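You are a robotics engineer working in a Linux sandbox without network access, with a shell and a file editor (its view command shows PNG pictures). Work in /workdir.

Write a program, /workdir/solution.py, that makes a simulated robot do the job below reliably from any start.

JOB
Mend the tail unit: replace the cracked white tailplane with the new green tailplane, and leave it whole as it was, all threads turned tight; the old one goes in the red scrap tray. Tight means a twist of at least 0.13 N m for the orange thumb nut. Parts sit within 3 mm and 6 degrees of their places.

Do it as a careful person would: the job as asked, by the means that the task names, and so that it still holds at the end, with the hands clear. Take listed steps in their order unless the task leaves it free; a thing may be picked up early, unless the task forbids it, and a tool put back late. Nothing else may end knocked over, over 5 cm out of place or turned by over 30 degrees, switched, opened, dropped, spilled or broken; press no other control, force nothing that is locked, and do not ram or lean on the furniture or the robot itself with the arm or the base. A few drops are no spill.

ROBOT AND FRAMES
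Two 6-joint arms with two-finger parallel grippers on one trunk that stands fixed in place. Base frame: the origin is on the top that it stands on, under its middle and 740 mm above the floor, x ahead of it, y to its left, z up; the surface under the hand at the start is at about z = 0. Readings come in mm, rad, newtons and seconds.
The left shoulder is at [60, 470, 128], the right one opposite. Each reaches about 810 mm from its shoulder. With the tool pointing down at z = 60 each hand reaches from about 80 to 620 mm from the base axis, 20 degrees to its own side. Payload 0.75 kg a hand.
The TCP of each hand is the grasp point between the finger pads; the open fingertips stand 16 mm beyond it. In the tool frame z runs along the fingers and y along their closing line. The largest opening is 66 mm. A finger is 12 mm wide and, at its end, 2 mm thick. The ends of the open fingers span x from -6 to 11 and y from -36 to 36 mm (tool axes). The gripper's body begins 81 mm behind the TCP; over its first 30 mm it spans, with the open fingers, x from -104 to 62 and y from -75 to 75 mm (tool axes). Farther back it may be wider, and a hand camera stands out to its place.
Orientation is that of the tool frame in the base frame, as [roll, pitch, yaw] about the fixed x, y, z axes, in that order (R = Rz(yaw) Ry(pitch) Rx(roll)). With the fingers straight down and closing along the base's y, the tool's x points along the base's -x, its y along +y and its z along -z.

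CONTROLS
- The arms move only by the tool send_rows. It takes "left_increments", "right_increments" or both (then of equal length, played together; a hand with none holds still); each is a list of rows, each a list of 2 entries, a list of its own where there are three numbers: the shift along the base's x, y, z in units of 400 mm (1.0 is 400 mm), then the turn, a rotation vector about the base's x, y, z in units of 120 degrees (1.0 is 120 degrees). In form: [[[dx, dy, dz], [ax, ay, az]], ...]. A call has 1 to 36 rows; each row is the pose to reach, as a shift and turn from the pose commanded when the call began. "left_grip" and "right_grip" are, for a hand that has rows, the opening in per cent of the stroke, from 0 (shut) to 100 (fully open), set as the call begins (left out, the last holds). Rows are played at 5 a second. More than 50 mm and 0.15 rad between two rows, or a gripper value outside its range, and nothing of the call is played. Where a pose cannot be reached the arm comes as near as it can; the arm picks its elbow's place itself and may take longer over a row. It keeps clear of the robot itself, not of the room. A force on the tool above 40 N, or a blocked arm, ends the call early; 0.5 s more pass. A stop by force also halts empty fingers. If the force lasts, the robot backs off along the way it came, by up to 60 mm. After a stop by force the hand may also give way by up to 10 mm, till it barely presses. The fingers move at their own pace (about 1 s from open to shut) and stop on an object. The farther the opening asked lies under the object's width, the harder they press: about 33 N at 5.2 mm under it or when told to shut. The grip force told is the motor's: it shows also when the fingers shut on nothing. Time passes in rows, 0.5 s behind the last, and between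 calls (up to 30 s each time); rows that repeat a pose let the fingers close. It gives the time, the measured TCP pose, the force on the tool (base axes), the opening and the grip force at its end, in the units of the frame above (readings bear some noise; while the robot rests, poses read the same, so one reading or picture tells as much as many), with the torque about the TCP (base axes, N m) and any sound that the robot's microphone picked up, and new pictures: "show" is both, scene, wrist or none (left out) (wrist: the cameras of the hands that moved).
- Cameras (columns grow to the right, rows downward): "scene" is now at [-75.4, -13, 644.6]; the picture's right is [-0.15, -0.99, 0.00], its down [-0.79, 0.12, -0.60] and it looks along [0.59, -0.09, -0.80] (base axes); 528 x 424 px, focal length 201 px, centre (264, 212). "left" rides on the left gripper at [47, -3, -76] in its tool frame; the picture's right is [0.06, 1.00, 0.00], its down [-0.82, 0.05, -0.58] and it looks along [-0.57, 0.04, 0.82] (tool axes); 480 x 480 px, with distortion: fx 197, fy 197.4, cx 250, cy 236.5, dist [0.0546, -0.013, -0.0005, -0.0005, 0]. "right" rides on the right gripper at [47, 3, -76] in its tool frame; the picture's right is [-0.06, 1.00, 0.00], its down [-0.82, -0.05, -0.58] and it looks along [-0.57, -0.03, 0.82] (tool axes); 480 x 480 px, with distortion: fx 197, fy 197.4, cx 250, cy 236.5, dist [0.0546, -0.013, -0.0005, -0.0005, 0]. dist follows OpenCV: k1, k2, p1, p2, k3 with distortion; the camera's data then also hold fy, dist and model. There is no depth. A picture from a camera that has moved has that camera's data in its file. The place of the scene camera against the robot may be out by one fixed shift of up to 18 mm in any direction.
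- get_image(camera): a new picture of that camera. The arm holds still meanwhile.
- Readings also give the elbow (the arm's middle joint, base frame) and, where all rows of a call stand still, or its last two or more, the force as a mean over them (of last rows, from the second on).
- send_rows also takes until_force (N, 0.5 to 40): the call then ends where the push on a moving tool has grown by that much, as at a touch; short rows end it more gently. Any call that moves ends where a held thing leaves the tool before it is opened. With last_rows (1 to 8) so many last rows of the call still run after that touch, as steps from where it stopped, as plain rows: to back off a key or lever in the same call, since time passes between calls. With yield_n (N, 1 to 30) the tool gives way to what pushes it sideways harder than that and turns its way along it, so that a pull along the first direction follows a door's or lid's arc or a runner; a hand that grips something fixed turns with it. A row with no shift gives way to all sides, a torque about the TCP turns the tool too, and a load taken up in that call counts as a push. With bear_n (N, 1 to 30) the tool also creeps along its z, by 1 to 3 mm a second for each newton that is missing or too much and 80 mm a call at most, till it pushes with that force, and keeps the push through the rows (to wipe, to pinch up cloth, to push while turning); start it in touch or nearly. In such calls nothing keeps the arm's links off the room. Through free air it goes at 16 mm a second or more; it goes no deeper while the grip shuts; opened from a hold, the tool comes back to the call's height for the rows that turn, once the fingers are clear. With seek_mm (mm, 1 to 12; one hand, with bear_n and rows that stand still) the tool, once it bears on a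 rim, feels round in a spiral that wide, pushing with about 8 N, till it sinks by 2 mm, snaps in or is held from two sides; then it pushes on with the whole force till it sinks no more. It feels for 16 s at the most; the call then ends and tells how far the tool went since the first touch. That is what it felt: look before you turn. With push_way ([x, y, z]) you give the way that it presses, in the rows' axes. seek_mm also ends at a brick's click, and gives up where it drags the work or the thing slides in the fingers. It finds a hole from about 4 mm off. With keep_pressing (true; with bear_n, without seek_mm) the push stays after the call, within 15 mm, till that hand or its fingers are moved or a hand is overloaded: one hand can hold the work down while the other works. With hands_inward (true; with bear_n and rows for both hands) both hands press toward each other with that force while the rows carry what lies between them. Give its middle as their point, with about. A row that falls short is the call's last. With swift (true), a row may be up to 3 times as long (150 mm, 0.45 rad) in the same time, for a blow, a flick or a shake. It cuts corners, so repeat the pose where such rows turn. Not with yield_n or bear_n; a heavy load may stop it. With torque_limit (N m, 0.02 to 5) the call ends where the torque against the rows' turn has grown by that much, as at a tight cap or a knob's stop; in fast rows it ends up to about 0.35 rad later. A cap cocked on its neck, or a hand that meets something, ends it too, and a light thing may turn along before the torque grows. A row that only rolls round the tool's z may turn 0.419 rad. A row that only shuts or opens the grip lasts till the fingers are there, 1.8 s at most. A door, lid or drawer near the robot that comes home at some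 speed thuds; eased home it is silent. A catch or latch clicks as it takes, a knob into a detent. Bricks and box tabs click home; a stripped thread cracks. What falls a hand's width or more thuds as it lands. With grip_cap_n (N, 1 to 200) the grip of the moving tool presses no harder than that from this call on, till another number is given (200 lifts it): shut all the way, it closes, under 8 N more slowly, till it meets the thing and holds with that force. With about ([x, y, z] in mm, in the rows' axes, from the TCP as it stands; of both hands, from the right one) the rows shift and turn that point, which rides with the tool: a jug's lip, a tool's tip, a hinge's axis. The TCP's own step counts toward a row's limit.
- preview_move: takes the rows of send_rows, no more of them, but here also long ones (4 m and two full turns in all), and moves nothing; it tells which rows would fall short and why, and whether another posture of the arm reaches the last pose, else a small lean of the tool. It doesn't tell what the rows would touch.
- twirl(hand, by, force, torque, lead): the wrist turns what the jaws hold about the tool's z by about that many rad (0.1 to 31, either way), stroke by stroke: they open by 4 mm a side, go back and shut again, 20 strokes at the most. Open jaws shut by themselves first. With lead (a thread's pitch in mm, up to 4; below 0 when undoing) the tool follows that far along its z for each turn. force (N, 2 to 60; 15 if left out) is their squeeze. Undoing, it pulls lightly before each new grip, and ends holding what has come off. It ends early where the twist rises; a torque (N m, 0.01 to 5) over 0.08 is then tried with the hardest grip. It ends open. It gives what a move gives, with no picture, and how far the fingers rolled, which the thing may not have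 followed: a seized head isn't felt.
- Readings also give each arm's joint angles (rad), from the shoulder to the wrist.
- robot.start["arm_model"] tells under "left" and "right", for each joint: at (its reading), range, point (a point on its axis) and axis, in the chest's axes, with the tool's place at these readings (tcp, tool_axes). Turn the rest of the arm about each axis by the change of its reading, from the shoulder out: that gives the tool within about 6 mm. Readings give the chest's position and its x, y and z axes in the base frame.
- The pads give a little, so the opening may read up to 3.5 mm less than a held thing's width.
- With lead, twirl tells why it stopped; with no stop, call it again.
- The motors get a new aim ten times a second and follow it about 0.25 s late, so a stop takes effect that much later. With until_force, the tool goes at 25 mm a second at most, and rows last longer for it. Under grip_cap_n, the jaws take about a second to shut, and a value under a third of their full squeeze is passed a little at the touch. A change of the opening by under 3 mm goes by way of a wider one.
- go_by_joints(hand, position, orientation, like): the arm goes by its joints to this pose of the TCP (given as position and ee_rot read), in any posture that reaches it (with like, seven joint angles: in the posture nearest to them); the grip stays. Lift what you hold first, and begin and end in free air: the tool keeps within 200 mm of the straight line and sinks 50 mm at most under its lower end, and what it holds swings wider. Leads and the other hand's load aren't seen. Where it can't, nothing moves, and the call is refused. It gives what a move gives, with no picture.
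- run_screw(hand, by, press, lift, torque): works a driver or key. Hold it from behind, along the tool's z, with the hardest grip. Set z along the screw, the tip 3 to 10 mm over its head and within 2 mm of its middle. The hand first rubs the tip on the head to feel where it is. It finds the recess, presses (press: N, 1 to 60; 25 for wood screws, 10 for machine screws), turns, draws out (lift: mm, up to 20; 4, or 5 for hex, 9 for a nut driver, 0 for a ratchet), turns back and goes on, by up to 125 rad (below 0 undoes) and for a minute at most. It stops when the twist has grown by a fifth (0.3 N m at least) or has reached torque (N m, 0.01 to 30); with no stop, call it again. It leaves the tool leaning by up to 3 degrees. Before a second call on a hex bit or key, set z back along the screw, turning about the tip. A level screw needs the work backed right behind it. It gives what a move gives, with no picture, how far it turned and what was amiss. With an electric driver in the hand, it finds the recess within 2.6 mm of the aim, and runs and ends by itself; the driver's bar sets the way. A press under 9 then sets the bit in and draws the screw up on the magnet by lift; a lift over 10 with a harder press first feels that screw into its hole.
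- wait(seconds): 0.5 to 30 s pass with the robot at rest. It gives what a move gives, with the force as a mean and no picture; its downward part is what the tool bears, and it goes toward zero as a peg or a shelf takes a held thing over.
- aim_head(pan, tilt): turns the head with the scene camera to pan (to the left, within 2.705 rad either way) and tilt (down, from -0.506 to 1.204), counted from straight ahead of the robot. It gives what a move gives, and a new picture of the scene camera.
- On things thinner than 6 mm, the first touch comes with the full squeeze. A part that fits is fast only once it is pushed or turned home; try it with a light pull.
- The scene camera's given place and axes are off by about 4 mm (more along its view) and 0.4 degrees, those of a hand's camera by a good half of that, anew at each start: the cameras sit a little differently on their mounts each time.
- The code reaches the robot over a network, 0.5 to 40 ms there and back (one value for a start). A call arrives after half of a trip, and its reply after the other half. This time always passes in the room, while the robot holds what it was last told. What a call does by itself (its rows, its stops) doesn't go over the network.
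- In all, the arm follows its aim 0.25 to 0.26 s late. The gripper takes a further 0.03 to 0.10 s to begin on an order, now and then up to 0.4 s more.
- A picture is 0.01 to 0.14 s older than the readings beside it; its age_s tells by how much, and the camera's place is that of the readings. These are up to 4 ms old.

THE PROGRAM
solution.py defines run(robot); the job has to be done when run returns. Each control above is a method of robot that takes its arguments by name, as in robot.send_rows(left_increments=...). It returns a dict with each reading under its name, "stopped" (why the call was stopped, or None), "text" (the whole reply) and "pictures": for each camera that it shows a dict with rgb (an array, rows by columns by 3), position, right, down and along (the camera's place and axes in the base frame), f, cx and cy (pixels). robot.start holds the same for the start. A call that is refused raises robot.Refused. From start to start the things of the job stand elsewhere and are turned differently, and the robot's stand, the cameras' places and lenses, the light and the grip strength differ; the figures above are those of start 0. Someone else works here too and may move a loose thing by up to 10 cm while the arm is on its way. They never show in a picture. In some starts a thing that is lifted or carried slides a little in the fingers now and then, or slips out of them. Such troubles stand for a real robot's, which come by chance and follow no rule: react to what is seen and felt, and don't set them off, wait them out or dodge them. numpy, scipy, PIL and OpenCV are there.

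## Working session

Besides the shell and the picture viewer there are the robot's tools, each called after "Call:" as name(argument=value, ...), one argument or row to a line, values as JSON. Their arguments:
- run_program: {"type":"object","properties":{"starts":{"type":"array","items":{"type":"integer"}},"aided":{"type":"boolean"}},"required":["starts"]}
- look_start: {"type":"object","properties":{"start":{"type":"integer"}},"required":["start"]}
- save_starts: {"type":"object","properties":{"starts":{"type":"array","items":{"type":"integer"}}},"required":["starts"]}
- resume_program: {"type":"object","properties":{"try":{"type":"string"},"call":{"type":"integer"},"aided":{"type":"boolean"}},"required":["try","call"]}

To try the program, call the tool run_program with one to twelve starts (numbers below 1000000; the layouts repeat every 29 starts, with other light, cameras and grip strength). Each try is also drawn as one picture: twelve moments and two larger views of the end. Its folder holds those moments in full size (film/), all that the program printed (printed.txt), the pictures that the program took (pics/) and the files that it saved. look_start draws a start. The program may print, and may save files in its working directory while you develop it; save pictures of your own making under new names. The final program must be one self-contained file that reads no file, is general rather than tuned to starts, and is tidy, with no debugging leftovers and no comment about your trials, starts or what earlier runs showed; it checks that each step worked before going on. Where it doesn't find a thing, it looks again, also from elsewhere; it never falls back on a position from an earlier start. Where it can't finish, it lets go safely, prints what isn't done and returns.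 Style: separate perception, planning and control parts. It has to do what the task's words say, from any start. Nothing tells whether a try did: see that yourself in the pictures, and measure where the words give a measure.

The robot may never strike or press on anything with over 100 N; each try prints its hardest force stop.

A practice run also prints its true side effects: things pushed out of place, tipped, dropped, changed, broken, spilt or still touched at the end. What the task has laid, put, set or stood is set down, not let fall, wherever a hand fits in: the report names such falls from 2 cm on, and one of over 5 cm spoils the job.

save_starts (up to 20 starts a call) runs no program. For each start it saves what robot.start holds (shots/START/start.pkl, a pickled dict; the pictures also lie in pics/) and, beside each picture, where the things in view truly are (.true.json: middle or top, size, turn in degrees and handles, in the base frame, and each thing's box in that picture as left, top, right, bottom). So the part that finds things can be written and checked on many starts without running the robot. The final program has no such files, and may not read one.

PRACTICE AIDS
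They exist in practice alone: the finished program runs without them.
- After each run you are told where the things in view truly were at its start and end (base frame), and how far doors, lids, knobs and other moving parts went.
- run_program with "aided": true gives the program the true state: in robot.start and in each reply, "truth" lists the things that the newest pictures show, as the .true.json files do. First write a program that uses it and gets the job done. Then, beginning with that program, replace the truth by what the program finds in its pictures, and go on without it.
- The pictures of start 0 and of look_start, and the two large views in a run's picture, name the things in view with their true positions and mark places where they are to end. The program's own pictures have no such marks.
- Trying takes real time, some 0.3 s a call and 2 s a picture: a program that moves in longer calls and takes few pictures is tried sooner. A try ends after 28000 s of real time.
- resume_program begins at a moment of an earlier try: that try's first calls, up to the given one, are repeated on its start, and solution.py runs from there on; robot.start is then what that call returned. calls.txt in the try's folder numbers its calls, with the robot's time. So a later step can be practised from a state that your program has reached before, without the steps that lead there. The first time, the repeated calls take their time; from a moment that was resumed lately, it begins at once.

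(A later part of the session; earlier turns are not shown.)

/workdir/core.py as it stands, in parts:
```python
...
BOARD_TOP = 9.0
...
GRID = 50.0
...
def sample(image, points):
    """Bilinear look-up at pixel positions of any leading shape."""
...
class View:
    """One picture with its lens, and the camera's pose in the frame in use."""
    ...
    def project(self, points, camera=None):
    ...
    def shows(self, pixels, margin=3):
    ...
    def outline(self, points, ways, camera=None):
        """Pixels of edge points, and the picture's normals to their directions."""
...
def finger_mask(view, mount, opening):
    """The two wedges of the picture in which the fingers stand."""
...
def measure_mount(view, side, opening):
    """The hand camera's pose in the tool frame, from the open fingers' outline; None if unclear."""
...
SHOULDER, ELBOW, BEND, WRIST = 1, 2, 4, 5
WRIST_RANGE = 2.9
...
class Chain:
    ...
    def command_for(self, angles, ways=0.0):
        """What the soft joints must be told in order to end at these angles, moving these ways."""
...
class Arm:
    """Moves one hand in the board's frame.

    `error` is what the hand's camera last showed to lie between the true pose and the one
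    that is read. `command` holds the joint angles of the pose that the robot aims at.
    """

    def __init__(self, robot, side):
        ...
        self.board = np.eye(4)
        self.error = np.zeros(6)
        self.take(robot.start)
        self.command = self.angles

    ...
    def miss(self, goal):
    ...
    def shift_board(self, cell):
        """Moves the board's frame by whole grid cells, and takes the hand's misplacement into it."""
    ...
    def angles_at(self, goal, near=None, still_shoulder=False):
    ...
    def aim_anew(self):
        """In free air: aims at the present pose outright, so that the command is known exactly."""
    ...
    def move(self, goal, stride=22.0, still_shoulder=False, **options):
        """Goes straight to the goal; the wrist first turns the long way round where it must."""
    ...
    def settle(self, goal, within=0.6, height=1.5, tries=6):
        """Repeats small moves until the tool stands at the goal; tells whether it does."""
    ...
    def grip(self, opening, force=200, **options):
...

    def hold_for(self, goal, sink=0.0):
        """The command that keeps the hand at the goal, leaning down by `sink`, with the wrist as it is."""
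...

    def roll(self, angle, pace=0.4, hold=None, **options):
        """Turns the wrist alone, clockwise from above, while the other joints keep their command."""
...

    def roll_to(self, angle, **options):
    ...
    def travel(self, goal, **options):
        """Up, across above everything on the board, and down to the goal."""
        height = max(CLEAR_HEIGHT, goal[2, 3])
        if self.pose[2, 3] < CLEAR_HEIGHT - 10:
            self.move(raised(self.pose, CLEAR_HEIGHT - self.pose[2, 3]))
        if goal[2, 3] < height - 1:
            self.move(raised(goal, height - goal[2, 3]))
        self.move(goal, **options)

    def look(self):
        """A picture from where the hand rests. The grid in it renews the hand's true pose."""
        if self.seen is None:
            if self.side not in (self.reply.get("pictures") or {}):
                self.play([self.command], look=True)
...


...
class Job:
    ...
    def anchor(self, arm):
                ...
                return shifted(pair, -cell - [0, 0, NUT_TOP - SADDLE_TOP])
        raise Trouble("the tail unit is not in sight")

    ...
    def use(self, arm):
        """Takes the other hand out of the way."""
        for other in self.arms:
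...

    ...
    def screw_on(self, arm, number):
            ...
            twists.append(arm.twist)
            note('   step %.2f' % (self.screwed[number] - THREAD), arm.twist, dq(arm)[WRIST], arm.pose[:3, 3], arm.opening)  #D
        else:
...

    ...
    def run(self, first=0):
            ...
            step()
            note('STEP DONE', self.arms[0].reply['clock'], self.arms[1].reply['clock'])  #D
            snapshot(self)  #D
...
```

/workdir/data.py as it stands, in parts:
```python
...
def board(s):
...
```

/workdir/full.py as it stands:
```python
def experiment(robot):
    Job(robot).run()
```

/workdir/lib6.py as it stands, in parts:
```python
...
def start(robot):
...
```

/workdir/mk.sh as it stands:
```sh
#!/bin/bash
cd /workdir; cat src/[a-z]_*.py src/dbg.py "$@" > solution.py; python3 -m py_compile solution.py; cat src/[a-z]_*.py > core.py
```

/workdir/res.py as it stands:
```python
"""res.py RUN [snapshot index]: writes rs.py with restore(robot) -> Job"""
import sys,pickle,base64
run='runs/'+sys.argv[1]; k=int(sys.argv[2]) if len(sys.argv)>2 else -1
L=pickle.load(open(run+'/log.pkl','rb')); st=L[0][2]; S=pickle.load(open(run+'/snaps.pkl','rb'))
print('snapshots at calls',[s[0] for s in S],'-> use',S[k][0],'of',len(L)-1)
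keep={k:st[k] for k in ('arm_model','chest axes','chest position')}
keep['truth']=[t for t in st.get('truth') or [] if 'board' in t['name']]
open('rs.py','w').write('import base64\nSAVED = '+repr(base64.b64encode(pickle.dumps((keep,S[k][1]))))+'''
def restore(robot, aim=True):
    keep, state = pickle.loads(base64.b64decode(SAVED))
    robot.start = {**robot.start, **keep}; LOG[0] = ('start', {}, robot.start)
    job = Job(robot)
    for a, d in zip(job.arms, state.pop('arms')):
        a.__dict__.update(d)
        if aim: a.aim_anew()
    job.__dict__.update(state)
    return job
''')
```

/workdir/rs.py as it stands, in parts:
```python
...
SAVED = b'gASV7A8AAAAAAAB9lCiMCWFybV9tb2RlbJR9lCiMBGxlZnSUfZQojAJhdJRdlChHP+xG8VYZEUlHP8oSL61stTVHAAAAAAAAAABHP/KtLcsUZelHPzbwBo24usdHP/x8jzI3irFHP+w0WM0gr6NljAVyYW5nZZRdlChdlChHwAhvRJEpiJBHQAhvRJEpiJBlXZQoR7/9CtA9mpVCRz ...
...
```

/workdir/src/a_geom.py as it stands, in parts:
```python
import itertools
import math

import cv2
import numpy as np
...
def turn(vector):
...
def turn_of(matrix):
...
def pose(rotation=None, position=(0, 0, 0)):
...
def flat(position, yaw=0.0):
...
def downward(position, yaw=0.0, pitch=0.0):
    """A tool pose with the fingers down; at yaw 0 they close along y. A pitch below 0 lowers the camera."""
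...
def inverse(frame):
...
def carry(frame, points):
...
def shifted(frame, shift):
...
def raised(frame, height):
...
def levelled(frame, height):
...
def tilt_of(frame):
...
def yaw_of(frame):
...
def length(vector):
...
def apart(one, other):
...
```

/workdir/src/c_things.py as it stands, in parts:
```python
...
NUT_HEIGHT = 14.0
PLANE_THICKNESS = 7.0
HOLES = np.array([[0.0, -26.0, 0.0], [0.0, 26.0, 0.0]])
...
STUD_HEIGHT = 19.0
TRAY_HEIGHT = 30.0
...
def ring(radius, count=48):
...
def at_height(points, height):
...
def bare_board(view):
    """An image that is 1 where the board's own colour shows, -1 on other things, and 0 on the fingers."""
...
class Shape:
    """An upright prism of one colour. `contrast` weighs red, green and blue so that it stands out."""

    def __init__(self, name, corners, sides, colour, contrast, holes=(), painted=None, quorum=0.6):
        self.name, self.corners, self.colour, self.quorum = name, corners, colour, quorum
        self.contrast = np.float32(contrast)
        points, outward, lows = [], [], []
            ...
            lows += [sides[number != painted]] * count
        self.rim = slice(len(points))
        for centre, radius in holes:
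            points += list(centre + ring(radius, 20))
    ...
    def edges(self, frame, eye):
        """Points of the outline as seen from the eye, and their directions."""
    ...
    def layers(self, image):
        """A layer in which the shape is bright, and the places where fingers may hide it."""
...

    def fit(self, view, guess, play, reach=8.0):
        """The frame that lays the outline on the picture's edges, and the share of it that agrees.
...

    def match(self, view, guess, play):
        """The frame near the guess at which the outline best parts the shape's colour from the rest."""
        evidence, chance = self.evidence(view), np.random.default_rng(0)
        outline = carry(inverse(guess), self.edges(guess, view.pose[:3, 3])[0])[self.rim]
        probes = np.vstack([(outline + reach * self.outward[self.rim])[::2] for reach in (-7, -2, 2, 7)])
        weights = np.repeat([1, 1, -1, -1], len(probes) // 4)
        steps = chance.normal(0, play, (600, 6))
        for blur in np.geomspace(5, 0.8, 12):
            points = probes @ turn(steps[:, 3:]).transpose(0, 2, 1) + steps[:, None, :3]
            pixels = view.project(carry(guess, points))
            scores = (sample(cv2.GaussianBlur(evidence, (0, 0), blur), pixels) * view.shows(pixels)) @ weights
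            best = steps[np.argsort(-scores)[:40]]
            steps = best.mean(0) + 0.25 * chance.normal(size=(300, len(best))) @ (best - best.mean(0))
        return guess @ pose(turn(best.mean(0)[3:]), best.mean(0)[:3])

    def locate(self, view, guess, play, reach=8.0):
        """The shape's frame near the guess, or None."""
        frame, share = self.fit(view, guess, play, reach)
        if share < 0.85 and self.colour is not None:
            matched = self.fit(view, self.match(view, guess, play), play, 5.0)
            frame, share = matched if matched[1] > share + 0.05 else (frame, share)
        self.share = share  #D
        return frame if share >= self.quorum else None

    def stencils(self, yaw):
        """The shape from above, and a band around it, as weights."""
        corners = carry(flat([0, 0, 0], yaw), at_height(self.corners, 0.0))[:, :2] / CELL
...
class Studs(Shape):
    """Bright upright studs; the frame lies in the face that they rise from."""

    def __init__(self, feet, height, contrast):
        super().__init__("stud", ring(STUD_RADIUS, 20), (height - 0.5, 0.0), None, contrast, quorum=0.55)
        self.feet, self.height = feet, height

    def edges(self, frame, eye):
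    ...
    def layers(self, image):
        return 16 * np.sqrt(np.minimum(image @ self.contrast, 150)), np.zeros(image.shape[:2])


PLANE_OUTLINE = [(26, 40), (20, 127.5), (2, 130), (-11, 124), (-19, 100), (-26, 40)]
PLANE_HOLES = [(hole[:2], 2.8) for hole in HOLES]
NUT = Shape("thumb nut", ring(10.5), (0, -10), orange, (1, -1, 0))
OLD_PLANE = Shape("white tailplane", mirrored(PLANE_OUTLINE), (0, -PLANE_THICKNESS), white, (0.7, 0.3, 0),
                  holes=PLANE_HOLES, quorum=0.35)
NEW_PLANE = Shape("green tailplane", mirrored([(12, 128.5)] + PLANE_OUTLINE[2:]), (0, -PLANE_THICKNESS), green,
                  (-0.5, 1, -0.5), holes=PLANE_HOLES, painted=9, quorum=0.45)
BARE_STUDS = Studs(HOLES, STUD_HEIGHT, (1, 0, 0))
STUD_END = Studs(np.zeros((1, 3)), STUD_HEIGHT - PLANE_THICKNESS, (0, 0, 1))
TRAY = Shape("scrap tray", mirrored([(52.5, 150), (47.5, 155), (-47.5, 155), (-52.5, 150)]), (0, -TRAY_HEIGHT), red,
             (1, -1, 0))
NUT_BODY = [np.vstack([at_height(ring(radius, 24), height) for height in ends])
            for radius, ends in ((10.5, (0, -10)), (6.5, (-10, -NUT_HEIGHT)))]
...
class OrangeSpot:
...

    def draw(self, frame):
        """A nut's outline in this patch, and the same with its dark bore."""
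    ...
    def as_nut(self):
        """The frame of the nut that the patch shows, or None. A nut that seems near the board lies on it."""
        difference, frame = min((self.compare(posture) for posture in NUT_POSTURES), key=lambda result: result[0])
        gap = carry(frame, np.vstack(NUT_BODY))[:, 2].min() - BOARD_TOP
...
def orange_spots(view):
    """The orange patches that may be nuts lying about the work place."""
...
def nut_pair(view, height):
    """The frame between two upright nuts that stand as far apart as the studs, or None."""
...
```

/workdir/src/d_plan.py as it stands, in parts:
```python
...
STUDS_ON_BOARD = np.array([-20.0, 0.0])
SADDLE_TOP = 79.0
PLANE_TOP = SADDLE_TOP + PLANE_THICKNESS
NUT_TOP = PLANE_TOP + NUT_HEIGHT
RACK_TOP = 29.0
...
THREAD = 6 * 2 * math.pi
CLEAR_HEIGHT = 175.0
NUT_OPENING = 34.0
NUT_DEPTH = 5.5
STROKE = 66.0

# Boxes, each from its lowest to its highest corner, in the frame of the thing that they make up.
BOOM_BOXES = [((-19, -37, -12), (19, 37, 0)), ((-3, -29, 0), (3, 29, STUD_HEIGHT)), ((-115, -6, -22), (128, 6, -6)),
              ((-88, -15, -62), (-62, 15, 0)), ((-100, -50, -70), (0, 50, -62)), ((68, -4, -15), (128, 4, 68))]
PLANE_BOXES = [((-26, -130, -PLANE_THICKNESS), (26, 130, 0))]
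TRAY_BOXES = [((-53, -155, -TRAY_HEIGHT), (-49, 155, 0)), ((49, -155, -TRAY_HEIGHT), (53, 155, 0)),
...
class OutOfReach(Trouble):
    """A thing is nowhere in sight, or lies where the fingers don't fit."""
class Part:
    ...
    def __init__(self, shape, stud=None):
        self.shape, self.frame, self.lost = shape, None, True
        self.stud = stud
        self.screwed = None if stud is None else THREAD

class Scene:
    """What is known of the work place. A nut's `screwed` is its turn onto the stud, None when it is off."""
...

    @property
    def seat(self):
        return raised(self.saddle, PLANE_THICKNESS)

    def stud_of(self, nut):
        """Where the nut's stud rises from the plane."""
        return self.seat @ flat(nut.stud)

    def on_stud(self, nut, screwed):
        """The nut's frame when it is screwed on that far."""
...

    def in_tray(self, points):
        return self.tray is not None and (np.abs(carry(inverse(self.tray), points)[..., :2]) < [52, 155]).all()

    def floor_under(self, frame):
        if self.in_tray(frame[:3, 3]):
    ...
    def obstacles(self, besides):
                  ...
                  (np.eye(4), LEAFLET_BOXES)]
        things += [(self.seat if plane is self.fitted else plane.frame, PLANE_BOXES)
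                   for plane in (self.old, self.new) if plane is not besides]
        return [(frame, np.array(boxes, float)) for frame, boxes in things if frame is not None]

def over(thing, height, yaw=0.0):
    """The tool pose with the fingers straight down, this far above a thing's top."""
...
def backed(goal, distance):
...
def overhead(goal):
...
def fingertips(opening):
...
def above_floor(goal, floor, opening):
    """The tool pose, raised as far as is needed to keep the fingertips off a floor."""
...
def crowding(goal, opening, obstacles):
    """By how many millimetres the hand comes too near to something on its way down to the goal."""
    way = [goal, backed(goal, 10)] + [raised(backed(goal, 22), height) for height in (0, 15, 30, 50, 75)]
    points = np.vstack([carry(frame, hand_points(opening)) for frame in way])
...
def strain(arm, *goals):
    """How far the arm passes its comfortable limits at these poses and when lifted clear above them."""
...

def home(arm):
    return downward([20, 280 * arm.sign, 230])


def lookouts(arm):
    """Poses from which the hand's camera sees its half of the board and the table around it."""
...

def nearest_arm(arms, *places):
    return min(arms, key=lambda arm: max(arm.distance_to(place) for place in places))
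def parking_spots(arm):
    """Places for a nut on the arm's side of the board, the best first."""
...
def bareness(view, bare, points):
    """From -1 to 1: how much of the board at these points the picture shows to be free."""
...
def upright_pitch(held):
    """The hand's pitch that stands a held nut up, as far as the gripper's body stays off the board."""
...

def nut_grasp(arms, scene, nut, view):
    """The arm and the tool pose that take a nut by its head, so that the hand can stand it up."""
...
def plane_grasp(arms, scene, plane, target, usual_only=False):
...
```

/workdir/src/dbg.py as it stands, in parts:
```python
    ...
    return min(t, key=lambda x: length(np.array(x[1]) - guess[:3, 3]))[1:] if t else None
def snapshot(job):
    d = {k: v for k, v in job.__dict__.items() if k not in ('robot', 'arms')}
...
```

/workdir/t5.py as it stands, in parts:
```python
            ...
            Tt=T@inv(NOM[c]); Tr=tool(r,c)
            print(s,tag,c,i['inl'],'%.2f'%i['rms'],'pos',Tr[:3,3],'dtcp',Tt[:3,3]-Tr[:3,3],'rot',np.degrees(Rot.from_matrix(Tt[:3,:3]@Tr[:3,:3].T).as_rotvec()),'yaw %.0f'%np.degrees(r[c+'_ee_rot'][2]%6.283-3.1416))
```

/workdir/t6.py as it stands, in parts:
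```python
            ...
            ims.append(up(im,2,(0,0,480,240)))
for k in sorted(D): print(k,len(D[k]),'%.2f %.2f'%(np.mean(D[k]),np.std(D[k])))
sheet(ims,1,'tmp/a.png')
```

```bash
cd /workdir; python3 - <<'E'
p='src/c_things.py'; s=open(p).read()
a=s.index('    def match(self, view, guess, play):'); b=s.index('    def stencils(self, yaw):')
s=s[:a]+'''    def match(self, view, guess, play):
        """The frame near the guess at which the outline best parts the shape from the rest."""
        evidence, chance = self.evidence(view), np.random.default_rng(0)
        points, ways = (values[::2] for values in self.edges(guess, view.pose[:3, 3]))
        normals = view.outline(points, ways)[1]
        steps = chance.normal(0, play, (600, 6))
        for blur in np.geomspace(8, 1, 14):
            soft = cv2.GaussianBlur(evidence, (0, 0), 0.7 * blur)
            moved = carry(inverse(guess), points) @ turn(steps[:, 3:]).transpose(0, 2, 1) + steps[:, None, :3]
            pixels = view.project(carry(guess, moved))
            contrast = sample(soft, pixels + blur * normals) - sample(soft, pixels - blur * normals)
            best = steps[np.argsort(-(contrast * view.shows(pixels)).sum(1))[:40]]
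            steps = best.mean(0) + 0.25 * chance.normal(size=(300, len(best))) @ (best - best.mean(0))
        return guess @ pose(turn(best.mean(0)[3:]), best.mean(0)[:3])

    def locate(self, view, guess, play, wider=None):
        """The shape's frame near the guess, or None. Where it fits badly, it is given the wider play."""
        frame, share = self.fit(view, guess, play, self.REACH)
        if share < 0.85 and wider is not None:
            matched = self.fit(view, self.match(view, guess, wider), wider, 5.0)
            self.alt = (share, matched[1])  #D
            frame, share = matched if matched[1] > share + 0.08 else (frame, share)
        self.share = share  #D
        return frame if share >= self.quorum else None

'''+s[b:]
s=s.replace('''so that it stands out."""

''','''so that it stands out."""

    REACH = 8.0

''').replace('''        self.rim = slice(len(points))
''','').replace('def fit(self, view, guess, play, reach=8.0):','def fit(self, view, guess, play, reach):')
s=s.replace('''that they rise from."""

''','''that they rise from."""

    REACH = 4.5

''')
s=s.replace('''np.zeros(image.shape[:2])

''','''np.zeros(image.shape[:2])

    def evidence(self, view):
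        return self.layers(view.image)[0]

''',1)
s=s.replace('''    def draw(self, frame):''','''    def covers(self, frame, margin):
        """Whether the patch lies where a nut with this frame would be seen."""
        return length(np.cross(carry(frame, [0, 0, -5]) - self.eye, self.way)) < margin

    def draw(self, frame):''')
open(p,'w').write(s)

p='src/d_plan.py'; s=open(p).read()
s=s.replace('''def nut_grasp(''','''def nut_release(held, spot):
    """The tool pose that sets a held nut down on the board at this spot, as upright as may be."""
    goal = downward([0, 0, 0], 0, upright_pitch(held))
    body = carry(goal @ held, np.vstack(NUT_BODY))
    goal = shifted(goal, np.r_[spot[:2, 3] - body[:, :2].mean(0), BOARD_TOP - 0.5 - body[:, 2].min()])
    return above_floor(goal, BOARD_TOP, NUT_OPENING)


def held_squarely(held):
    """Whether a held nut stands along the tool's axis, well in between the fingertips."""
    return held[2, 2] < -0.99 and length(held[:3, 3] - [0, 0, NUT_DEPTH]) < 3.5


def nut_grasp(''')
s=s.replace('''raised(backed(goal, 22), height)''','''raised(backed(goal, APPROACH), height)''').replace('''STROKE = 66.0
''','''STROKE = 66.0
APPROACH = 24.0
''')
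s=s.replace('''    return downward([20, 280 * arm.sign, 230])
''','''    return lookouts(arm)[0]
''')
s=s.replace('''def home(arm):
    return lookouts(arm)[0]


''','').replace('''def nearest_arm(''','''def home(arm):
    return lookouts(arm)[0]


def nearest_arm(''')
s=s.replace('''    def in_tray(self''','''    def place(self, part, frame):
        """Notes where a part has been seen. The boom moves with what sits on its studs."""
        if part is self.fitted:
            self.saddle = levelled(frame, SADDLE_TOP)
        elif part.screwed is not None:
            self.saddle = shifted(self.saddle, (frame - self.stud_of(part))[:3, 3] * [1, 1, 0])
        part.frame, part.lost = frame, False

    def expected(self, part):
        if part is self.fitted:
            return self.seat
        return part.frame if part.screwed is None else self.on_stud(part, part.screwed)

    def in_tray(self''')
s=s.replace('''        things += [(self.seat if plane is self.fitted else plane.frame, PLANE_BOXES)
                   for plane in (self.old, self.new) if plane is not besides]''','''        things += [(self.expected(plane), PLANE_BOXES) for plane in (self.old, self.new) if plane is not besides]''')
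open(p,'w').write(s)

p='src/e_arm.py'; s=open(p).read()
s=s.replace('''STROKE = 66.0


class Trouble(Exception):
    """A step did not go as planned."""
''','')
s=s.replace('''    that is read. `command` holds the joint angles of the pose that the robot aims at.
''','''    that is read. `command` holds the joint angles of the pose that the robot aims at.
    `load` is the part in the fingers, and `held` its frame in the tool's.
''').replace('''        self.error = np.zeros(6)
''','''        self.error = np.zeros(6)
        self.load = self.held = None
''')
a=s.index('    def hold_for('); b=s.index('    def roll(self')
s=s[:a]+'''    def hold_for(self, goal):
        """The command that keeps the hand at the goal, with the wrist as it is."""
        return np.r_[self.chain.command_for(self.angles_at(goal))[:WRIST], self.command[WRIST]]

'''+s[b:]
s=s.replace('''        height = max(CLEAR_HEIGHT, goal[2, 3])
        if self.pose[2, 3] < CLEAR_HEIGHT - 10:
            self.move(raised(self.pose, CLEAR_HEIGHT - self.pose[2, 3]))
        if goal[2, 3] < height - 1:
            self.move(raised(goal, height - goal[2, 3]))
''','''        if self.pose[2, 3] < CLEAR_HEIGHT - 10:
            self.move(overhead(self.pose))
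        if goal[2, 3] < CLEAR_HEIGHT - 1 and length(self.miss(overhead(goal))) > 0:
            self.move(overhead(goal))
''').replace(' and length(self.miss(overhead(goal))) > 0','')
open(p,'w').write(s)
E
cat > src/f_job.py <<'E'


# ----------------------------------------------------------------------------
# Control: looking for things with the hands' cameras
# ----------------------------------------------------------------------------

# How far a thing may be from where it is expected: shifts and turns in its own axes.
LEVEL = [8, 8, 0, 0, 0, 0.1]
ANYHOW = [10, 10, 15, 0.2, 0.3, 0.1]
STANDING = [5, 5, 0, 0, 0, 0]
PLANE_IN_HAND = [1.5, 6, 2, 0.15, 0.03, 0.02]
NUT_IN_HAND = [3, 1, 3, 0, 0, 0]
PLANE_HEIGHTS = (RACK_TOP + PLANE_THICKNESS, PLANE_TOP, BOARD_TOP + PLANE_THICKNESS, 60.0)


class Lookout:
    """Keeps the scene up to date."""

    def __init__(self, arms, scene):
        self.arms, self.scene = arms, scene

    def use(self, arm):
        """Takes the other hand out of the way."""
        for other in self.arms:
            if other is not arm and apart(other.pose, home(other)) > 30:
                other.travel(home(other))
        return arm

    def views(self, near):
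        """Pictures from one lookout after the other, the nearest first."""
        places = [(arm, place) for arm in self.arms for place in lookouts(arm)]
        for arm, place in sorted(places, key=lambda item: apart(item[1], near)):
            if strain(arm, place) < 0.4:
                self.use(arm).travel(place, opening=STROKE, look=True)
                yield arm.look()

    def anchor(self, arm):
        """Ties the arm's view of the grid to the cell in which the two nuts stand; gives the saddle's frame."""
        for place in [None] + lookouts(arm)[2:4] + lookouts(arm)[:2]:
            if place is not None:
                arm.travel(place, look=True)
            pair = nut_pair(arm.look(), NUT_TOP) if arm.look().located else None
            if pair is not None:
                cell = np.r_[GRID * np.round((pair[:2, 3] - STUDS_ON_BOARD) / GRID), 0]
                arm.shift_board(cell)
                return levelled(shifted(pair, -cell), SADDLE_TOP)
        raise Trouble("the tail unit is not in sight")

    def sight(self, arm, part):
        """Renews a part's frame from where the hand rests; if it isn't there, it counts as lost."""
        plays = (STANDING, STANDING) if part.shape is NUT else (LEVEL, LEVEL if part is self.scene.fitted else ANYHOW)
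        found = part.shape.locate(arm.look(), self.scene.expected(part), *plays)
        noted('see', arm, part.shape, found, self.scene.expected(part))  #D
        if found is None:
            part.lost = True
            raise Trouble(f"the {part.shape.name} is not where it was expected")
        self.scene.place(part, found)

    def sight_loose_nut(self, arm, nut):
        """The same for a nut that may lie in any posture."""
        spots = [spot for spot in orange_spots(arm.look()) if spot.covers(nut.frame, 15)]
        found = max(spots, key=lambda spot: spot.area).as_nut() if spots else None
        note('  spot', fr(found), [round(getattr(s, 'difference', -1), 3) for s in spots], near_truth(arm, NUT, nut.frame))  #D
        if found is not None:
            self.scene.place(nut, found)
        if found is None or tilt_of(found) < 0.1:
            self.sight(arm, nut)

    def sight_load(self, arm, needed=True):
        """Renews the frame of what the hand holds."""
        part, view = arm.load, arm.look()
        if arm.opening < 8:
            raise Trouble(f"the {part.shape.name} has slipped out")
        play = NUT_IN_HAND if part.shape is NUT else PLANE_IN_HAND
        found = part.shape.locate(view, arm.pose @ arm.held, play, play) if arm.held[2, 2] < -0.5 else None
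        noted('load', arm, part.shape, found, arm.pose @ arm.held)  #D
        if found is not None:
            arm.held = inverse(arm.pose) @ found
        elif needed:
            raise Trouble(f"the {part.shape.name} is not seen in the hand")
        part.frame = arm.pose @ arm.held

    def search(self, shape, heights, near, wider):
        """Looks all over the work place for a flat thing."""
        for view in self.views(near):
            rough = shape.search(view, heights)
            found = None if rough is None else shape.locate(view, rough, LEVEL, wider)
            note('  search', shape.name, view.located, fr(rough), '%.2f' % shape.score, fr(found), '%.2f' % getattr(shape, 'share', 0))  #D
            if found is not None:
                return found
        raise OutOfReach(f"the {shape.name} is nowhere in sight")

    def find_plane(self, plane):
        heights, wider = ([PLANE_TOP], LEVEL) if plane is self.scene.fitted else (PLANE_HEIGHTS, ANYHOW)
        self.scene.place(plane, self.search(plane.shape, heights, self.scene.expected(plane), wider))

    def find_nut(self, nut):
        """Looks all over the work place for a nut. One that is found on its stud counts as screwed on."""
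        scene = self.scene
        if nut.screwed is not None:
            self.find_plane(scene.fitted)
        others = [scene.expected(other) for other in scene.nuts if other is not nut and not other.lost]
        for view in self.views(scene.expected(nut)):
            for spot in orange_spots(view):
                if scene.fitted is not None and spot.covers(scene.on_stud(nut, THREAD / 2), 6):
                    nut.screwed, nut.lost = nut.screwed or 0.0, False
                    return
                found = None if any(spot.covers(other, 12) for other in others) else spot.as_nut()
                note('  hunt', spot.eye + spot.distance * spot.way, fr(found), getattr(spot, 'difference', None))  #D
                if found is not None:
                    nut.screwed = None
                    scene.place(nut, found)
                    return
        raise OutOfReach("a thumb nut is nowhere in sight")

    def find_studs(self):
        """Renews the saddle's frame from its bare studs."""
        saddle = self.scene.saddle
        arm = self.use(nearest_arm(self.arms, saddle))
        for shift in ([-55, 0, 0], [20, 0, 0], [-40, 45 * arm.sign, 0], [-75, 0, 40]):
            arm.travel(over(shifted(saddle, shift), 50), opening=STROKE, look=True)
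            found = BARE_STUDS.locate(arm.look(), saddle, LEVEL, LEVEL) if arm.look().located else None
            noted('see', arm, BARE_STUDS, found, saddle)  #D
            if found is not None:
                self.scene.saddle = found
                return
        raise Trouble("the studs are not in sight")


# ----------------------------------------------------------------------------
# Control: the job, step by step
# ----------------------------------------------------------------------------

TRIES = 7
TIGHT = 0.17
DITHER = [(0, 0)] * 2 + list(ring(0.8, 5)[[0, 2, 4, 1, 3]])


class Job:
    """Each step begins with what is known of the scene, so that it can be tried again after any trouble."""

    def __init__(self, robot):
        self.troubles = (Trouble, robot.Refused, ArithmeticError, ValueError)
        self.arms = [Arm(robot, "left"), Arm(robot, "right")]
        self.scene = Scene()
        self.eyes = Lookout(self.arms, self.scene)
        self.twists = {nut: [] for nut in self.scene.nuts}
        for arm in self.arms:
            arm.board = flat(np.r_[sum(either.reading[:2, 3] for either in self.arms) / 2, 0])
            mount = measure_mount(View(robot.start["pictures"][arm.side]), arm.side, arm.opening)
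            arm.mount = arm.mount if mount is None else mount
            note(arm.side, 'mount', mount is not None)  #D

    def survey(self):
        scene = self.scene
        for arm, other in zip(self.arms, self.arms[::-1]):
            arm.aim_anew()
            scene.saddle = self.eyes.anchor(arm)
            other.board = arm.board if arm is self.arms[0] else other.board
            arm.travel(home(arm))
            note(arm.side, 'board', arm.board[:2, 3], arm.error, fr(scene.saddle))  #D
        for part in scene.nuts + [scene.old]:
            scene.place(part, scene.expected(part))
        scene.tray = self.eyes.search(TRAY, [BOARD_TOP + TRAY_HEIGHT], home(self.arms[1]), LEVEL)
        scene.rack = self.eyes.search(NEW_PLANE, PLANE_HEIGHTS, home(self.arms[0]), ANYHOW)
        scene.place(scene.new, scene.rack)

    def lower_over_studs(self, arm, seat, rise):
        """Lowers the load to its seat. `rise` is its height above the seat when it meets the studs' tips."""
        for dither in DITHER:
            hover = shifted(seat, [*dither, rise + 1.5])
            arm.move(hover @ inverse(arm.held), stride=6, look=True)
            self.eyes.sight_load(arm)
            goal = hover @ inverse(arm.held)
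            arm.settle(goal, within=0.3, height=0.7)
            show(arm, 'hover', goal)  #D
            arm.move(raised(goal, -8), stride=1.6, still_shoulder=True, look=True)
            self.eyes.sight_load(arm)
            show(arm, 'probe %.1f' % (hover[2, 3] - carry(arm.load.frame, HOLES)[:, 2].max()), goal)  #D
            if carry(arm.load.frame, HOLES)[:, 2].max() < hover[2, 3] - 3.3:
                arm.move(seat @ inverse(arm.held), stride=3)
                return
            arm.move(raised(goal, 4), stride=3)
        raise Trouble(f"the {arm.load.shape.name} does not go over the studs")

    # A nut on its stud

    def approach_stud(self, nut, wrist):
        """Brings the open fingers just above a nut on its stud, with the wrist at this angle."""
        arm = self.eyes.use(nearest_arm(self.arms, self.scene.expected(nut)))
        arm.travel(over(self.scene.expected(nut), 75), opening=NUT_OPENING)
        arm.roll_to(wrist, look=True)
        self.eyes.sight(arm, nut)
        arm.move(over(nut.frame, APPROACH, yaw_of(arm.pose)), look=True)
        return arm

    def clasp(self, arm, nut, wrist, force):
        """Takes the nut with the wrist at this angle; gives the command that keeps the hand over it."""
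        if arm.opening < NUT_OPENING - 5 or abs(arm.command[WRIST] - wrist) > 0.2:
            arm.roll_to(wrist, opening=NUT_OPENING, look=True)
        self.eyes.sight(arm, nut)
        goal = over(nut.frame, NUT_DEPTH, yaw_of(arm.pose))
        arm.settle(goal, within=0.6, height=1.3)
        arm.grip(0, force)
        show(arm, 'clasp', goal)  #D
        if not 16.5 < arm.opening < 22:
            raise Trouble("the thumb nut is not between the fingers")
        return arm.hold_for(goal)

    def unscrew(self, nut):
        """Turns a nut off its stud and lifts it; gives the arm that holds it."""
        arm = self.approach_stud(nut, WRIST_RANGE)
        for _ in range(14):
            hold = self.clasp(arm, nut, WRIST_RANGE, 25)
            if nut.screwed >= THREAD:
                arm.roll(-0.5, pace=0.06, hold=hold)
                hold = None
            arm.roll_to(-WRIST_RANGE, hold=hold)
            nut.screwed -= 2 * WRIST_RANGE
            if nut.screwed < -2.5 and self.lift_off(arm, nut):
                return arm
        raise Trouble("the thumb nut does not come off")

    def lift_off(self, arm, nut):
        """Lifts an undone nut; tells whether the unit stays behind, and if not, sets it down again."""
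        low = arm.pose
        arm.load, nut.screwed = nut, None
        arm.held = inverse(low) @ flat([*low[:2, 3], self.scene.on_stud(nut, 0)[2, 3]], yaw_of(low))
        arm.move(raised(low, 14), stride=4, look=True)
        plane = self.scene.fitted
        still, risen = (plane.shape.fit(arm.look(), raised(self.scene.seat, height), LEVEL, 8.0) for height in (0, 12))
        note('  lift', fr(still[0]), '%.2f %.2f' % (still[1], risen[1]), near_truth(arm, plane.shape, still[0]))  #D
        if risen[1] > still[1] + 0.2:
            arm.load, nut.screwed = None, 0.0
            arm.move(low, stride=4)
            return False
        if still[1] > plane.shape.quorum:
            self.scene.place(plane, still[0])
        return True

    def screw_on(self, arm, nut):
        """Turns a nut down in long strokes, and then in short ones till its twist tells that it is tight."""
        while nut.screwed < THREAD - 3.1:
            hold = self.clasp(arm, nut, -WRIST_RANGE, 200)
            angle = min(2 * WRIST_RANGE, THREAD - 3 - nut.screwed)
            nut.screwed += angle
            arm.roll(angle, hold=hold)
        hold, twists, borne = self.clasp(arm, nut, -WRIST_RANGE, 200), self.twists[nut], 0.0
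        while True:
            idle = np.median(twists[:9]) if len(twists) > 8 else 0.04
            twist, rising = (np.mean(twists[-count:]) - idle if len(twists) > 2 else 0.0 for count in (3, 2))
            if twist > TIGHT or borne > 0.6:
                return
            if nut.screwed > 2.2 * THREAD:
                raise Trouble("the thumb nut does not come tight")
            if arm.command[WRIST] > WRIST_RANGE - 0.2:
                hold = self.clasp(arm, nut, -WRIST_RANGE, 200)
            step = 0.05 if rising > 0.05 else 0.2
            borne = borne + step if twist > 0.12 else 0.0
            nut.screwed += step
            arm.roll(step, pace=step / 3, hold=hold)
            hold = None
            twists.append(arm.twist)
            note('   step %.2f' % (nut.screwed - THREAD), arm.twist, dq(arm)[WRIST], arm.pose[:3, 3], arm.opening)  #D

    # A loose nut

    def pick_nut(self, nut):
        """Takes a loose nut as it lies; gives the arm that holds it."""
        arm = self.eyes.use(nearest_arm(self.arms, nut.frame))
        arm.travel(overhead(over(nut.frame, 0)), opening=NUT_OPENING, look=True)
        self.eyes.sight_loose_nut(arm, nut)
        for _ in range(4):
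            planned, (arm, goal) = nut.frame, nut_grasp(self.arms, self.scene, nut, arm.look())
            note('  nut grasp', arm.side, goal[:3, 3], 'yaw %.0f' % math.degrees(yaw_of(goal)), 'lean', goal[:3, 2])  #D
            self.eyes.use(arm).travel(backed(goal, APPROACH), opening=NUT_OPENING, look=True)
            self.eyes.sight_loose_nut(arm, nut)
            if apart(nut.frame, planned) < 8 and nut.frame[:3, 2] @ planned[:3, 2] > 0.95:
                break
        else:
            raise Trouble("the thumb nut's posture is unclear")
        goal = above_floor(shifted(goal, (nut.frame - planned)[:3, 3]), self.scene.floor_under(nut.frame), NUT_OPENING)
        arm.move(goal, stride=5)
        arm.settle(goal, within=0.8, height=1.0)
        arm.grip(0, look=True)
        show(arm, 'picked', goal)  #D
        if not 12 < arm.opening < 23:
            raise Trouble("the thumb nut is not between the fingers")
        standing = flat(nut.frame[:3, 3], yaw_of(goal))
        arm.load, arm.held = nut, inverse(arm.pose) @ (standing if tilt_of(nut.frame) < 0.1 else nut.frame)
        arm.held[1, 3] = 0
        self.eyes.sight_load(arm, needed=False)
        arm.move(backed(arm.pose, APPROACH), stride=8)
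        return arm

    def park(self, arm):
        """Sets the held nut down on a free spot of the board."""
        nut, choices = arm.load, []
        for spot in parking_spots(arm):
            arm.travel(overhead(over(spot, 0)), look=True)
            around = np.vstack([ring(radius, 24) for radius in (6, 13, 20, 27, 34)]) + spot[:2, 3]
            choices.append((bareness(arm.look(), bare_board(arm.look()), around), spot))
            note('  bare', spot[:2, 3], '%.2f' % choices[-1][0])  #D
            if choices[-1][0] > 0.92:
                break
        spot = max(choices, key=lambda choice: choice[0])[1]
        arm.travel(raised(nut_release(arm.held, spot), 15), look=True)
        self.eyes.sight_load(arm, needed=False)
        arm.move(nut_release(arm.held, spot), stride=4)
        show(arm, 'parked', nut_release(arm.held, spot))  #D
        arm.grip(NUT_OPENING)
        arm.load, nut.frame = None, spot
        arm.move(backed(arm.pose, 35), stride=10, look=True)
        if held_squarely(arm.held):
            self.eyes.sight(arm, nut)

    def fetch_nut(self, nut):
        """Takes a loose nut squarely; one that lies otherwise is first stood up. Gives the arm."""
        for _ in range(5):
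            arm = self.pick_nut(nut)
            if held_squarely(arm.held):
                return arm
            self.park(arm)
        raise Trouble("the thumb nut does not stand up")

    # A loose plane

    def pick_plane(self, plane, target, usual_only=False):
        """Takes a plane and lifts it clear of the studs; gives the arm that holds it."""
        plane.frame = self.scene.expected(plane)
        for last in (False, True):
            arm, grasp = plane_grasp(self.arms, self.scene, plane, target, usual_only)
            goal = backed(plane.frame @ grasp, APPROACH + 6)
            self.eyes.use(arm).travel(goal if last else overhead(goal), opening=STROKE, look=True)
            self.eyes.sight(arm, plane)
        goal = above_floor(plane.frame @ grasp, self.scene.floor_under(plane.frame), STROKE)
        arm.move(goal, stride=7)
        arm.settle(goal, within=1.0, height=1.2)
        arm.grip(0, look=True)
        show(arm, 'picked', goal)  #D
        if not 40 < arm.opening < 54:
            raise Trouble(f"the {plane.shape.name} is not between the fingers")
        arm.load, arm.held = plane, inverse(arm.pose) @ plane.frame
        self.scene.fitted = None
        self.eyes.sight_load(arm, needed=False)
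        arm.move(raised(arm.pose, 32), stride=3, look=True)
        self.eyes.sight_load(arm, needed=False)
        return arm

    def lay_down(self, arm):
        """Lays the held plane down: the old one in the tray, the new one on its rack."""
        plane, scene = arm.load, self.scene
        place = tray_place(scene.tray, plane.frame) if plane is scene.old else scene.rack
        arm.travel(overhead(place @ inverse(arm.held)), look=True)
        self.eyes.sight_load(arm, needed=False)
        arm.move(raised(place, 45) @ inverse(arm.held), look=True)
        self.eyes.sight_load(arm, needed=False)
        if plane is scene.old:
            tray = TRAY.locate(arm.look(), scene.tray, LEVEL)
            noted('see', arm, TRAY, tray, scene.tray)  #D
            place = tray_place(scene.tray if tray is None else tray, plane.frame)
        arm.move(above_floor(raised(place, 0.5) @ inverse(arm.held), scene.floor_under(place), 54), stride=6)
        show(arm, 'laid', place @ inverse(arm.held))  #D
        arm.grip(60)
        arm.load, plane.frame = None, place
        arm.move(raised(arm.pose, 60), stride=10, look=True)
        self.eyes.sight(arm, plane)

    # The steps

    def take_off_nut(self, nut):
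        """Leaves the nut standing on the board. One that can't be got at now is left for later."""
        try:
            if nut.lost:
                self.eyes.find_nut(nut)
            elif nut.screwed is None and nut.frame[2, 3] < RACK_TOP:
                return
            self.park(self.fetch_nut(nut) if nut.screwed is None else self.unscrew(nut))
        except OutOfReach:
            if nut.screwed is not None:
                raise
            nut.lost = True

    def scrap_old_plane(self):
        plane, scene = self.scene.old, self.scene
        if plane.lost:
            self.eyes.find_plane(plane)
        if not scene.scrapped:
            self.lay_down(self.pick_plane(plane, tray_place(scene.tray, scene.expected(plane))))
        if not scene.scrapped:
            raise Trouble("the white tailplane does not lie in the tray")

    def fit_new_plane(self):
        plane, scene = self.scene.new, self.scene
        if plane.lost:
            self.eyes.find_plane(plane)
        if not lies_at(plane.frame, scene.seat, 3):
            if not lies_at(plane.frame, scene.rack, 12):
                self.lay_down(self.pick_plane(plane, scene.rack))
            self.eyes.find_studs()
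            arm = self.pick_plane(plane, scene.seat, usual_only=True)
            arm.travel(raised(scene.seat, STUD_HEIGHT + 15) @ inverse(arm.held), look=True)
            self.eyes.sight_load(arm)
            self.lower_over_studs(arm, scene.seat, STUD_HEIGHT)
            arm.grip(STROKE)
            arm.load, plane.frame = None, scene.seat
            arm.move(raised(arm.pose, 40), stride=8, look=True)
            self.eyes.sight(arm, plane)
            if not lies_at(plane.frame, scene.seat, 3):
                raise Trouble("the green tailplane does not lie on the saddle")
        scene.fitted = plane
        scene.place(plane, plane.frame)

    def put_on_nut(self, nut):
        scene = self.scene
        if scene.new.lost:
            self.eyes.find_plane(scene.new)
        if nut.lost:
            self.eyes.find_nut(nut)
        if nut.screwed is None:
            arm = self.fetch_nut(nut)
            arm.travel(over(shifted(scene.stud_of(nut), [14, 0, 0]), 50), look=True)
            self.eyes.sight_load(arm)
            stud = STUD_END.locate(arm.look(), scene.stud_of(nut), STANDING)
            noted('see', arm, STUD_END, stud, scene.stud_of(nut))  #D
            if stud is not None:
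                scene.saddle = shifted(scene.saddle, (stud - scene.stud_of(nut))[:3, 3])
            seat = raised(scene.on_stud(nut, 0), -1)
            self.lower_over_studs(arm, seat, SADDLE_TOP + STUD_HEIGHT + NUT_HEIGHT - seat[2, 3])
            arm.load, nut.screwed = None, 0.0
        else:
            arm = self.approach_stud(nut, -WRIST_RANGE)
        self.screw_on(arm, nut)
        arm.grip(NUT_OPENING)
        arm.move(raised(arm.pose, 40), stride=10, look=True)
        note('  height', fr(NUT.locate(arm.look(), scene.expected(nut), [5, 5, 5, 0, 0, 0])))  #D
        self.eyes.sight(arm, nut)
        self.eyes.sight(arm, scene.new)

    def clear_hands(self):
        self.eyes.use(None)

    def recover(self):
        """Brings both hands into free air, and sets down what they still hold."""
        for arm in self.arms:
            if arm.load is not None:
                arm.grip(0)
                if arm.opening < 8:
                    arm.load.frame, arm.load.lost, arm.load = arm.pose @ arm.held, True, None
            if arm.load is None:
                arm.grip(arm.opening + 15)
            if arm.pose[2, 3] < CLEAR_HEIGHT - 10:
                if arm.load is None or arm.load.shape is NUT:
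                    arm.move(backed(arm.pose, APPROACH), stride=8)
                arm.move(overhead(arm.pose), stride=10)
            arm.aim_anew()
            if arm.load is not None:
                (self.park if arm.load.shape is NUT else self.lay_down)(arm)

    def attempt(self, step, troubled=False):
        """Tries a step till it works; tells whether it did."""
        for _ in range(TRIES):
            try:
                if troubled:
                    self.recover()
                step()
                return True
            except self.troubles as trouble:
                print(f"Trouble: {trouble}")
                note('TROUBLE', trouble, traceback.format_exc() if not isinstance(trouble, Trouble) else ''); snapshot(self)  #D
                troubled = True
        return False

    def steps(self):
        nuts = list(zip(("right", "left"), self.scene.nuts))
        return ([("finding the parts", self.survey)]
                + [(f"taking off the {side} nut", partial(self.take_off_nut, nut)) for side, nut in nuts]
                + [("laying the white tailplane in the tray", self.scrap_old_plane)]
                + [(f"making the {side} nut ready", partial(self.take_off_nut, nut)) for side, nut in nuts]
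                + [("fitting the green tailplane", self.fit_new_plane)]
                + [(f"tightening the {side} nut", partial(self.put_on_nut, nut)) for side, nut in nuts]
                + [("taking the hands away", self.clear_hands)])

    def run(self):
        steps = self.steps()
        steps = steps[self.__dict__.setdefault('done', 0):]  #D
        for number, (_, step) in enumerate(steps):
            if not self.attempt(step):
                self.attempt(self.clear_hands, troubled=True)
                print("Not done: " + "; ".join(name for name, _ in steps[number:]) + ".")
                return
            self.done += 1; note('STEP DONE', steps[number][0], max(a.reply['clock'] for a in self.arms)); snapshot(self)  #D
        print("The tail unit is mended.")


def run(robot):
    Job(robot).run()
E
python3 - <<'E'
p='/workdir/src/d_plan.py'; s=open(p).read()
s=s.replace('''    def floor_under(''','''    @property
    def scrapped(self):
        """Whether the old plane has been seen lying down in the tray."""
        corners = at_height(OLD_PLANE.corners * 0.95, 0.0)
        return self.fitted is not self.old and self.in_tray(carry(self.old.frame, corners)) and self.old.frame[2, 3] < 30

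    def floor_under(''')
s=s.replace('''def over(thing''','''def lies_at(plane, place, margin):
    """Whether a plane lies at this place, within so many millimetres at its holes."""
    return np.linalg.norm(carry(plane, HOLES) - carry(place, HOLES), axis=1).max() < margin


def over(thing''')
open(p,'w').write(s)
p='/workdir/src/a_geom.py'; s=open(p).read()
s=s.replace('import math\n','import math\nfrom functools import partial\n'); open(p,'w').write(s)
p='/workdir/src/dbg.py'; s=open(p).read()
a=s.index('def snapshot(job):')
s=s[:a]+'''def noted(tag, arm, shape, found, guess):
    alt = shape.__dict__.pop('alt', None)
    note('  ' + tag, NAMES[shape], arm.side[0], '' if arm.look().located else 'UNLOCATED', None if found is None else '%s %s d %s' % (found[:3, 3], np.degrees(turn_of(found[:3, :3])).round(1), (found - guess)[:3, 3].round(1)), 'share %.2f' % getattr(shape, 'share', 0), '' if alt is None else 'alt %.2f %.2f' % alt, near_truth(arm, shape, guess) or '')
def parts(job):
    return job.scene.nuts + [job.scene.old, job.scene.new]
def snapshot(job):
    P = parts(job); ix = lambda p: None if p is None else P.index(p)
    d = dict(done=job.__dict__.get('done', 0), saddle=job.scene.saddle, tray=job.scene.tray, rack=job.scene.rack, fitted=ix(job.scene.fitted), twists=[job.twists[n] for n in job.scene.nuts],
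             parts=[(p.frame, p.lost, p.screwed) for p in P], arms=[dict(board=a.board, mount=a.mount, error=a.error, held=a.held, load=ix(a.load), command=a.command) for a in job.arms])
    SNAPS.append((len(LOG) - 1, pickle.loads(pickle.dumps(d)))); pickle.dump(SNAPS, open('snaps.pkl', 'wb'))
SNAPS = []
'''
open(p,'w').write(s)
open('/workdir/res.py','w').write('''"""res.py RUN [snapshot index]: writes rs.py with restore(robot) -> Job"""
import sys,pickle,base64
run='runs/'+sys.argv[1]; k=int(sys.argv[2]) if len(sys.argv)>2 else -1
L=pickle.load(open(run+'/log.pkl','rb')); st=L[0][2]; S=pickle.load(open(run+'/snaps.pkl','rb'))
print('snapshots (call, steps done)',[(s[0],s[1]['done']) for s in S],'-> use',S[k][0],'of',len(L)-1)
keep={k:st[k] for k in ('arm_model','chest axes','chest position')}
keep['truth']=[t for t in st.get('truth') or [] if 'board' in t['name']]
open('rs.py','w').write('import base64\\nSAVED = '+repr(base64.b64encode(pickle.dumps((keep,S[k][1]))))+"""
def restore(robot):
    global measure_mount, View
    keep, state = pickle.loads(base64.b64decode(SAVED))
    robot.start = {**robot.start, **keep, 'pictures': {'left': 0, 'right': 0}}; LOG[0] = ('start', {}, robot.start)
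    mm, vv = measure_mount, View; measure_mount = View = lambda *a: None
    job = Job(robot); measure_mount, View = mm, vv
    robot.start['pictures'] = {}
    P = parts(job); job.done = state['done']
    for k in ('saddle', 'tray', 'rack'): setattr(job.scene, k, state[k])
    job.scene.fitted = None if state['fitted'] is None else P[state['fitted']]
    job.twists = dict(zip(job.scene.nuts, state['twists']))
    for p, v in zip(P, state['parts']): p.frame, p.lost, p.screwed = v
    for a, d in zip(job.arms, state['arms']):
        a.__dict__.update(d); a.load = None if d['load'] is None else P[d['load']]
    return job
""")
''')
open('/workdir/cont.py','w').write('''def experiment(robot):
    job = restore(robot)
    job.attempt(lambda: None, troubled=True)
    job.run()
''')
E
./mk.sh full.py; wc -l solution.py; cat > mkcore.sh <<'E'
E
rm mkcore.sh; sed -i 's#cat src/\[a-z\]_\*.py > core.py#cat src/[a-z]_*.py src/dbg.py > core.py#' mk.sh; ./mk.sh full.py; python3 -c "import core"; python3 -m pyflakes solution.py 2>/dev/null | head
```

```text
1705 solution.py
```

```bash
cd /workdir; python3 - <<'E'
p='src/f_job.py'; s=open(p).read()
s=s.replace('''            elif nut.screwed is None and nut.frame[2, 3] < RACK_TOP:
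                return
            self.park(self.fetch_nut(nut) if nut.screwed is None else self.unscrew(nut))
''','''            if not nut.parked:
                self.park(self.fetch_nut(nut) if nut.screwed is None else self.unscrew(nut))
''').replace('''        arm.load, nut.frame = None, spot
''','''        arm.load, nut.frame, nut.parked = None, spot, held_squarely(arm.held)
''').replace('''        if held_squarely(arm.held):
            self.eyes.sight(arm, nut)
''','''        if nut.parked:
            self.eyes.sight(arm, nut)
''').replace('''        scene = self.scene
        if nut.screwed is not None:
            self.find_plane(scene.fitted)
''','''        scene, nut.parked = self.scene, False
        if nut.screwed is not None:
            self.find_plane(scene.fitted)
''')
open(p,'w').write(s)
p='src/d_plan.py'; s=open(p).read()
s=s.replace('''        self.stud = stud
''','''        self.stud, self.parked = stud, False
'''); open(p,'w').write(s)
p='src/dbg.py'; s=open(p).read()
s=s.replace('(p.frame, p.lost, p.screwed)','(p.frame, p.lost, p.screwed, p.parked)'); open(p,'w').write(s)
p='res.py'; s=open(p).read()
s=s.replace('p.frame, p.lost, p.screwed = v','p.frame, p.lost, p.screwed, p.parked = v'); open(p,'w').write(s)
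E
./mk.sh full.py; cat > t41.py <<'E'
from data import *
import sys,time
ims=[]
for s in (8,9,12,1,3,7,10):
    run='runs/019_start%d'%s
    S=pickle.load(open(run+'/snaps.pkl','rb'))[0][1]['arms']; M=dict(left=S[0]['mount'],right=S[1]['mount']); out=[]; bare=[]
    for i,c,v,r in views(run):
        w=r[c+'_grip_width']
        if not 17<w<21: continue
        v.hidden=finger_mask(v,M[c],w)
        tool=v.pose@inverse(M[c])
        if tool[2,3]>150 and v.located:
            b=bare_board(v); spot=np.round(tool[:2,3]); bare.append((spot.tolist(),round(bareness(v,b,np.vstack([ring(q,24) for q in (6,13,20,27,34)])+spot),2)))
            if len(ims)<12 and len(bare)<2: ims+= [np.uint8(v.image[::-1,::-1]),np.uint8(np.dstack([127*(b+1)]*3)[::-1,::-1])]
        f=NUT.locate(v,tool@downward([0,0,4.5]),NUT_IN_HAND,NUT_IN_HAND)
        out.append('%d:%.2f%s'%(i+1,NUT.share,'' if NUT.share>0.85 or f is None else str((inverse(tool)@f)[:3,3].round(1))))
    print(s,' '.join(out),bare)
sheet(ims,4,'tmp/s.png',0.7)
E
time python3 t41.py
```

```text
Traceback (most recent call last):
  File "/workdir/t41.py", line 6, in <module>
    S=pickle.load(open(run+'/snaps.pkl','rb'))[0][1]['arms']; M=dict(left=S[0]['mount'],right=S[1]['mount']); out=[]; bare=[]
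                  ~~~~^^^^^^^^^^^^^^^^^^^^^^^
FileNotFoundError: [Errno 2] No such file or directory: 'runs/019_start8/snaps.pkl'

real	0m0.808s
user	0m0.800s
sys	0m0.087s
```

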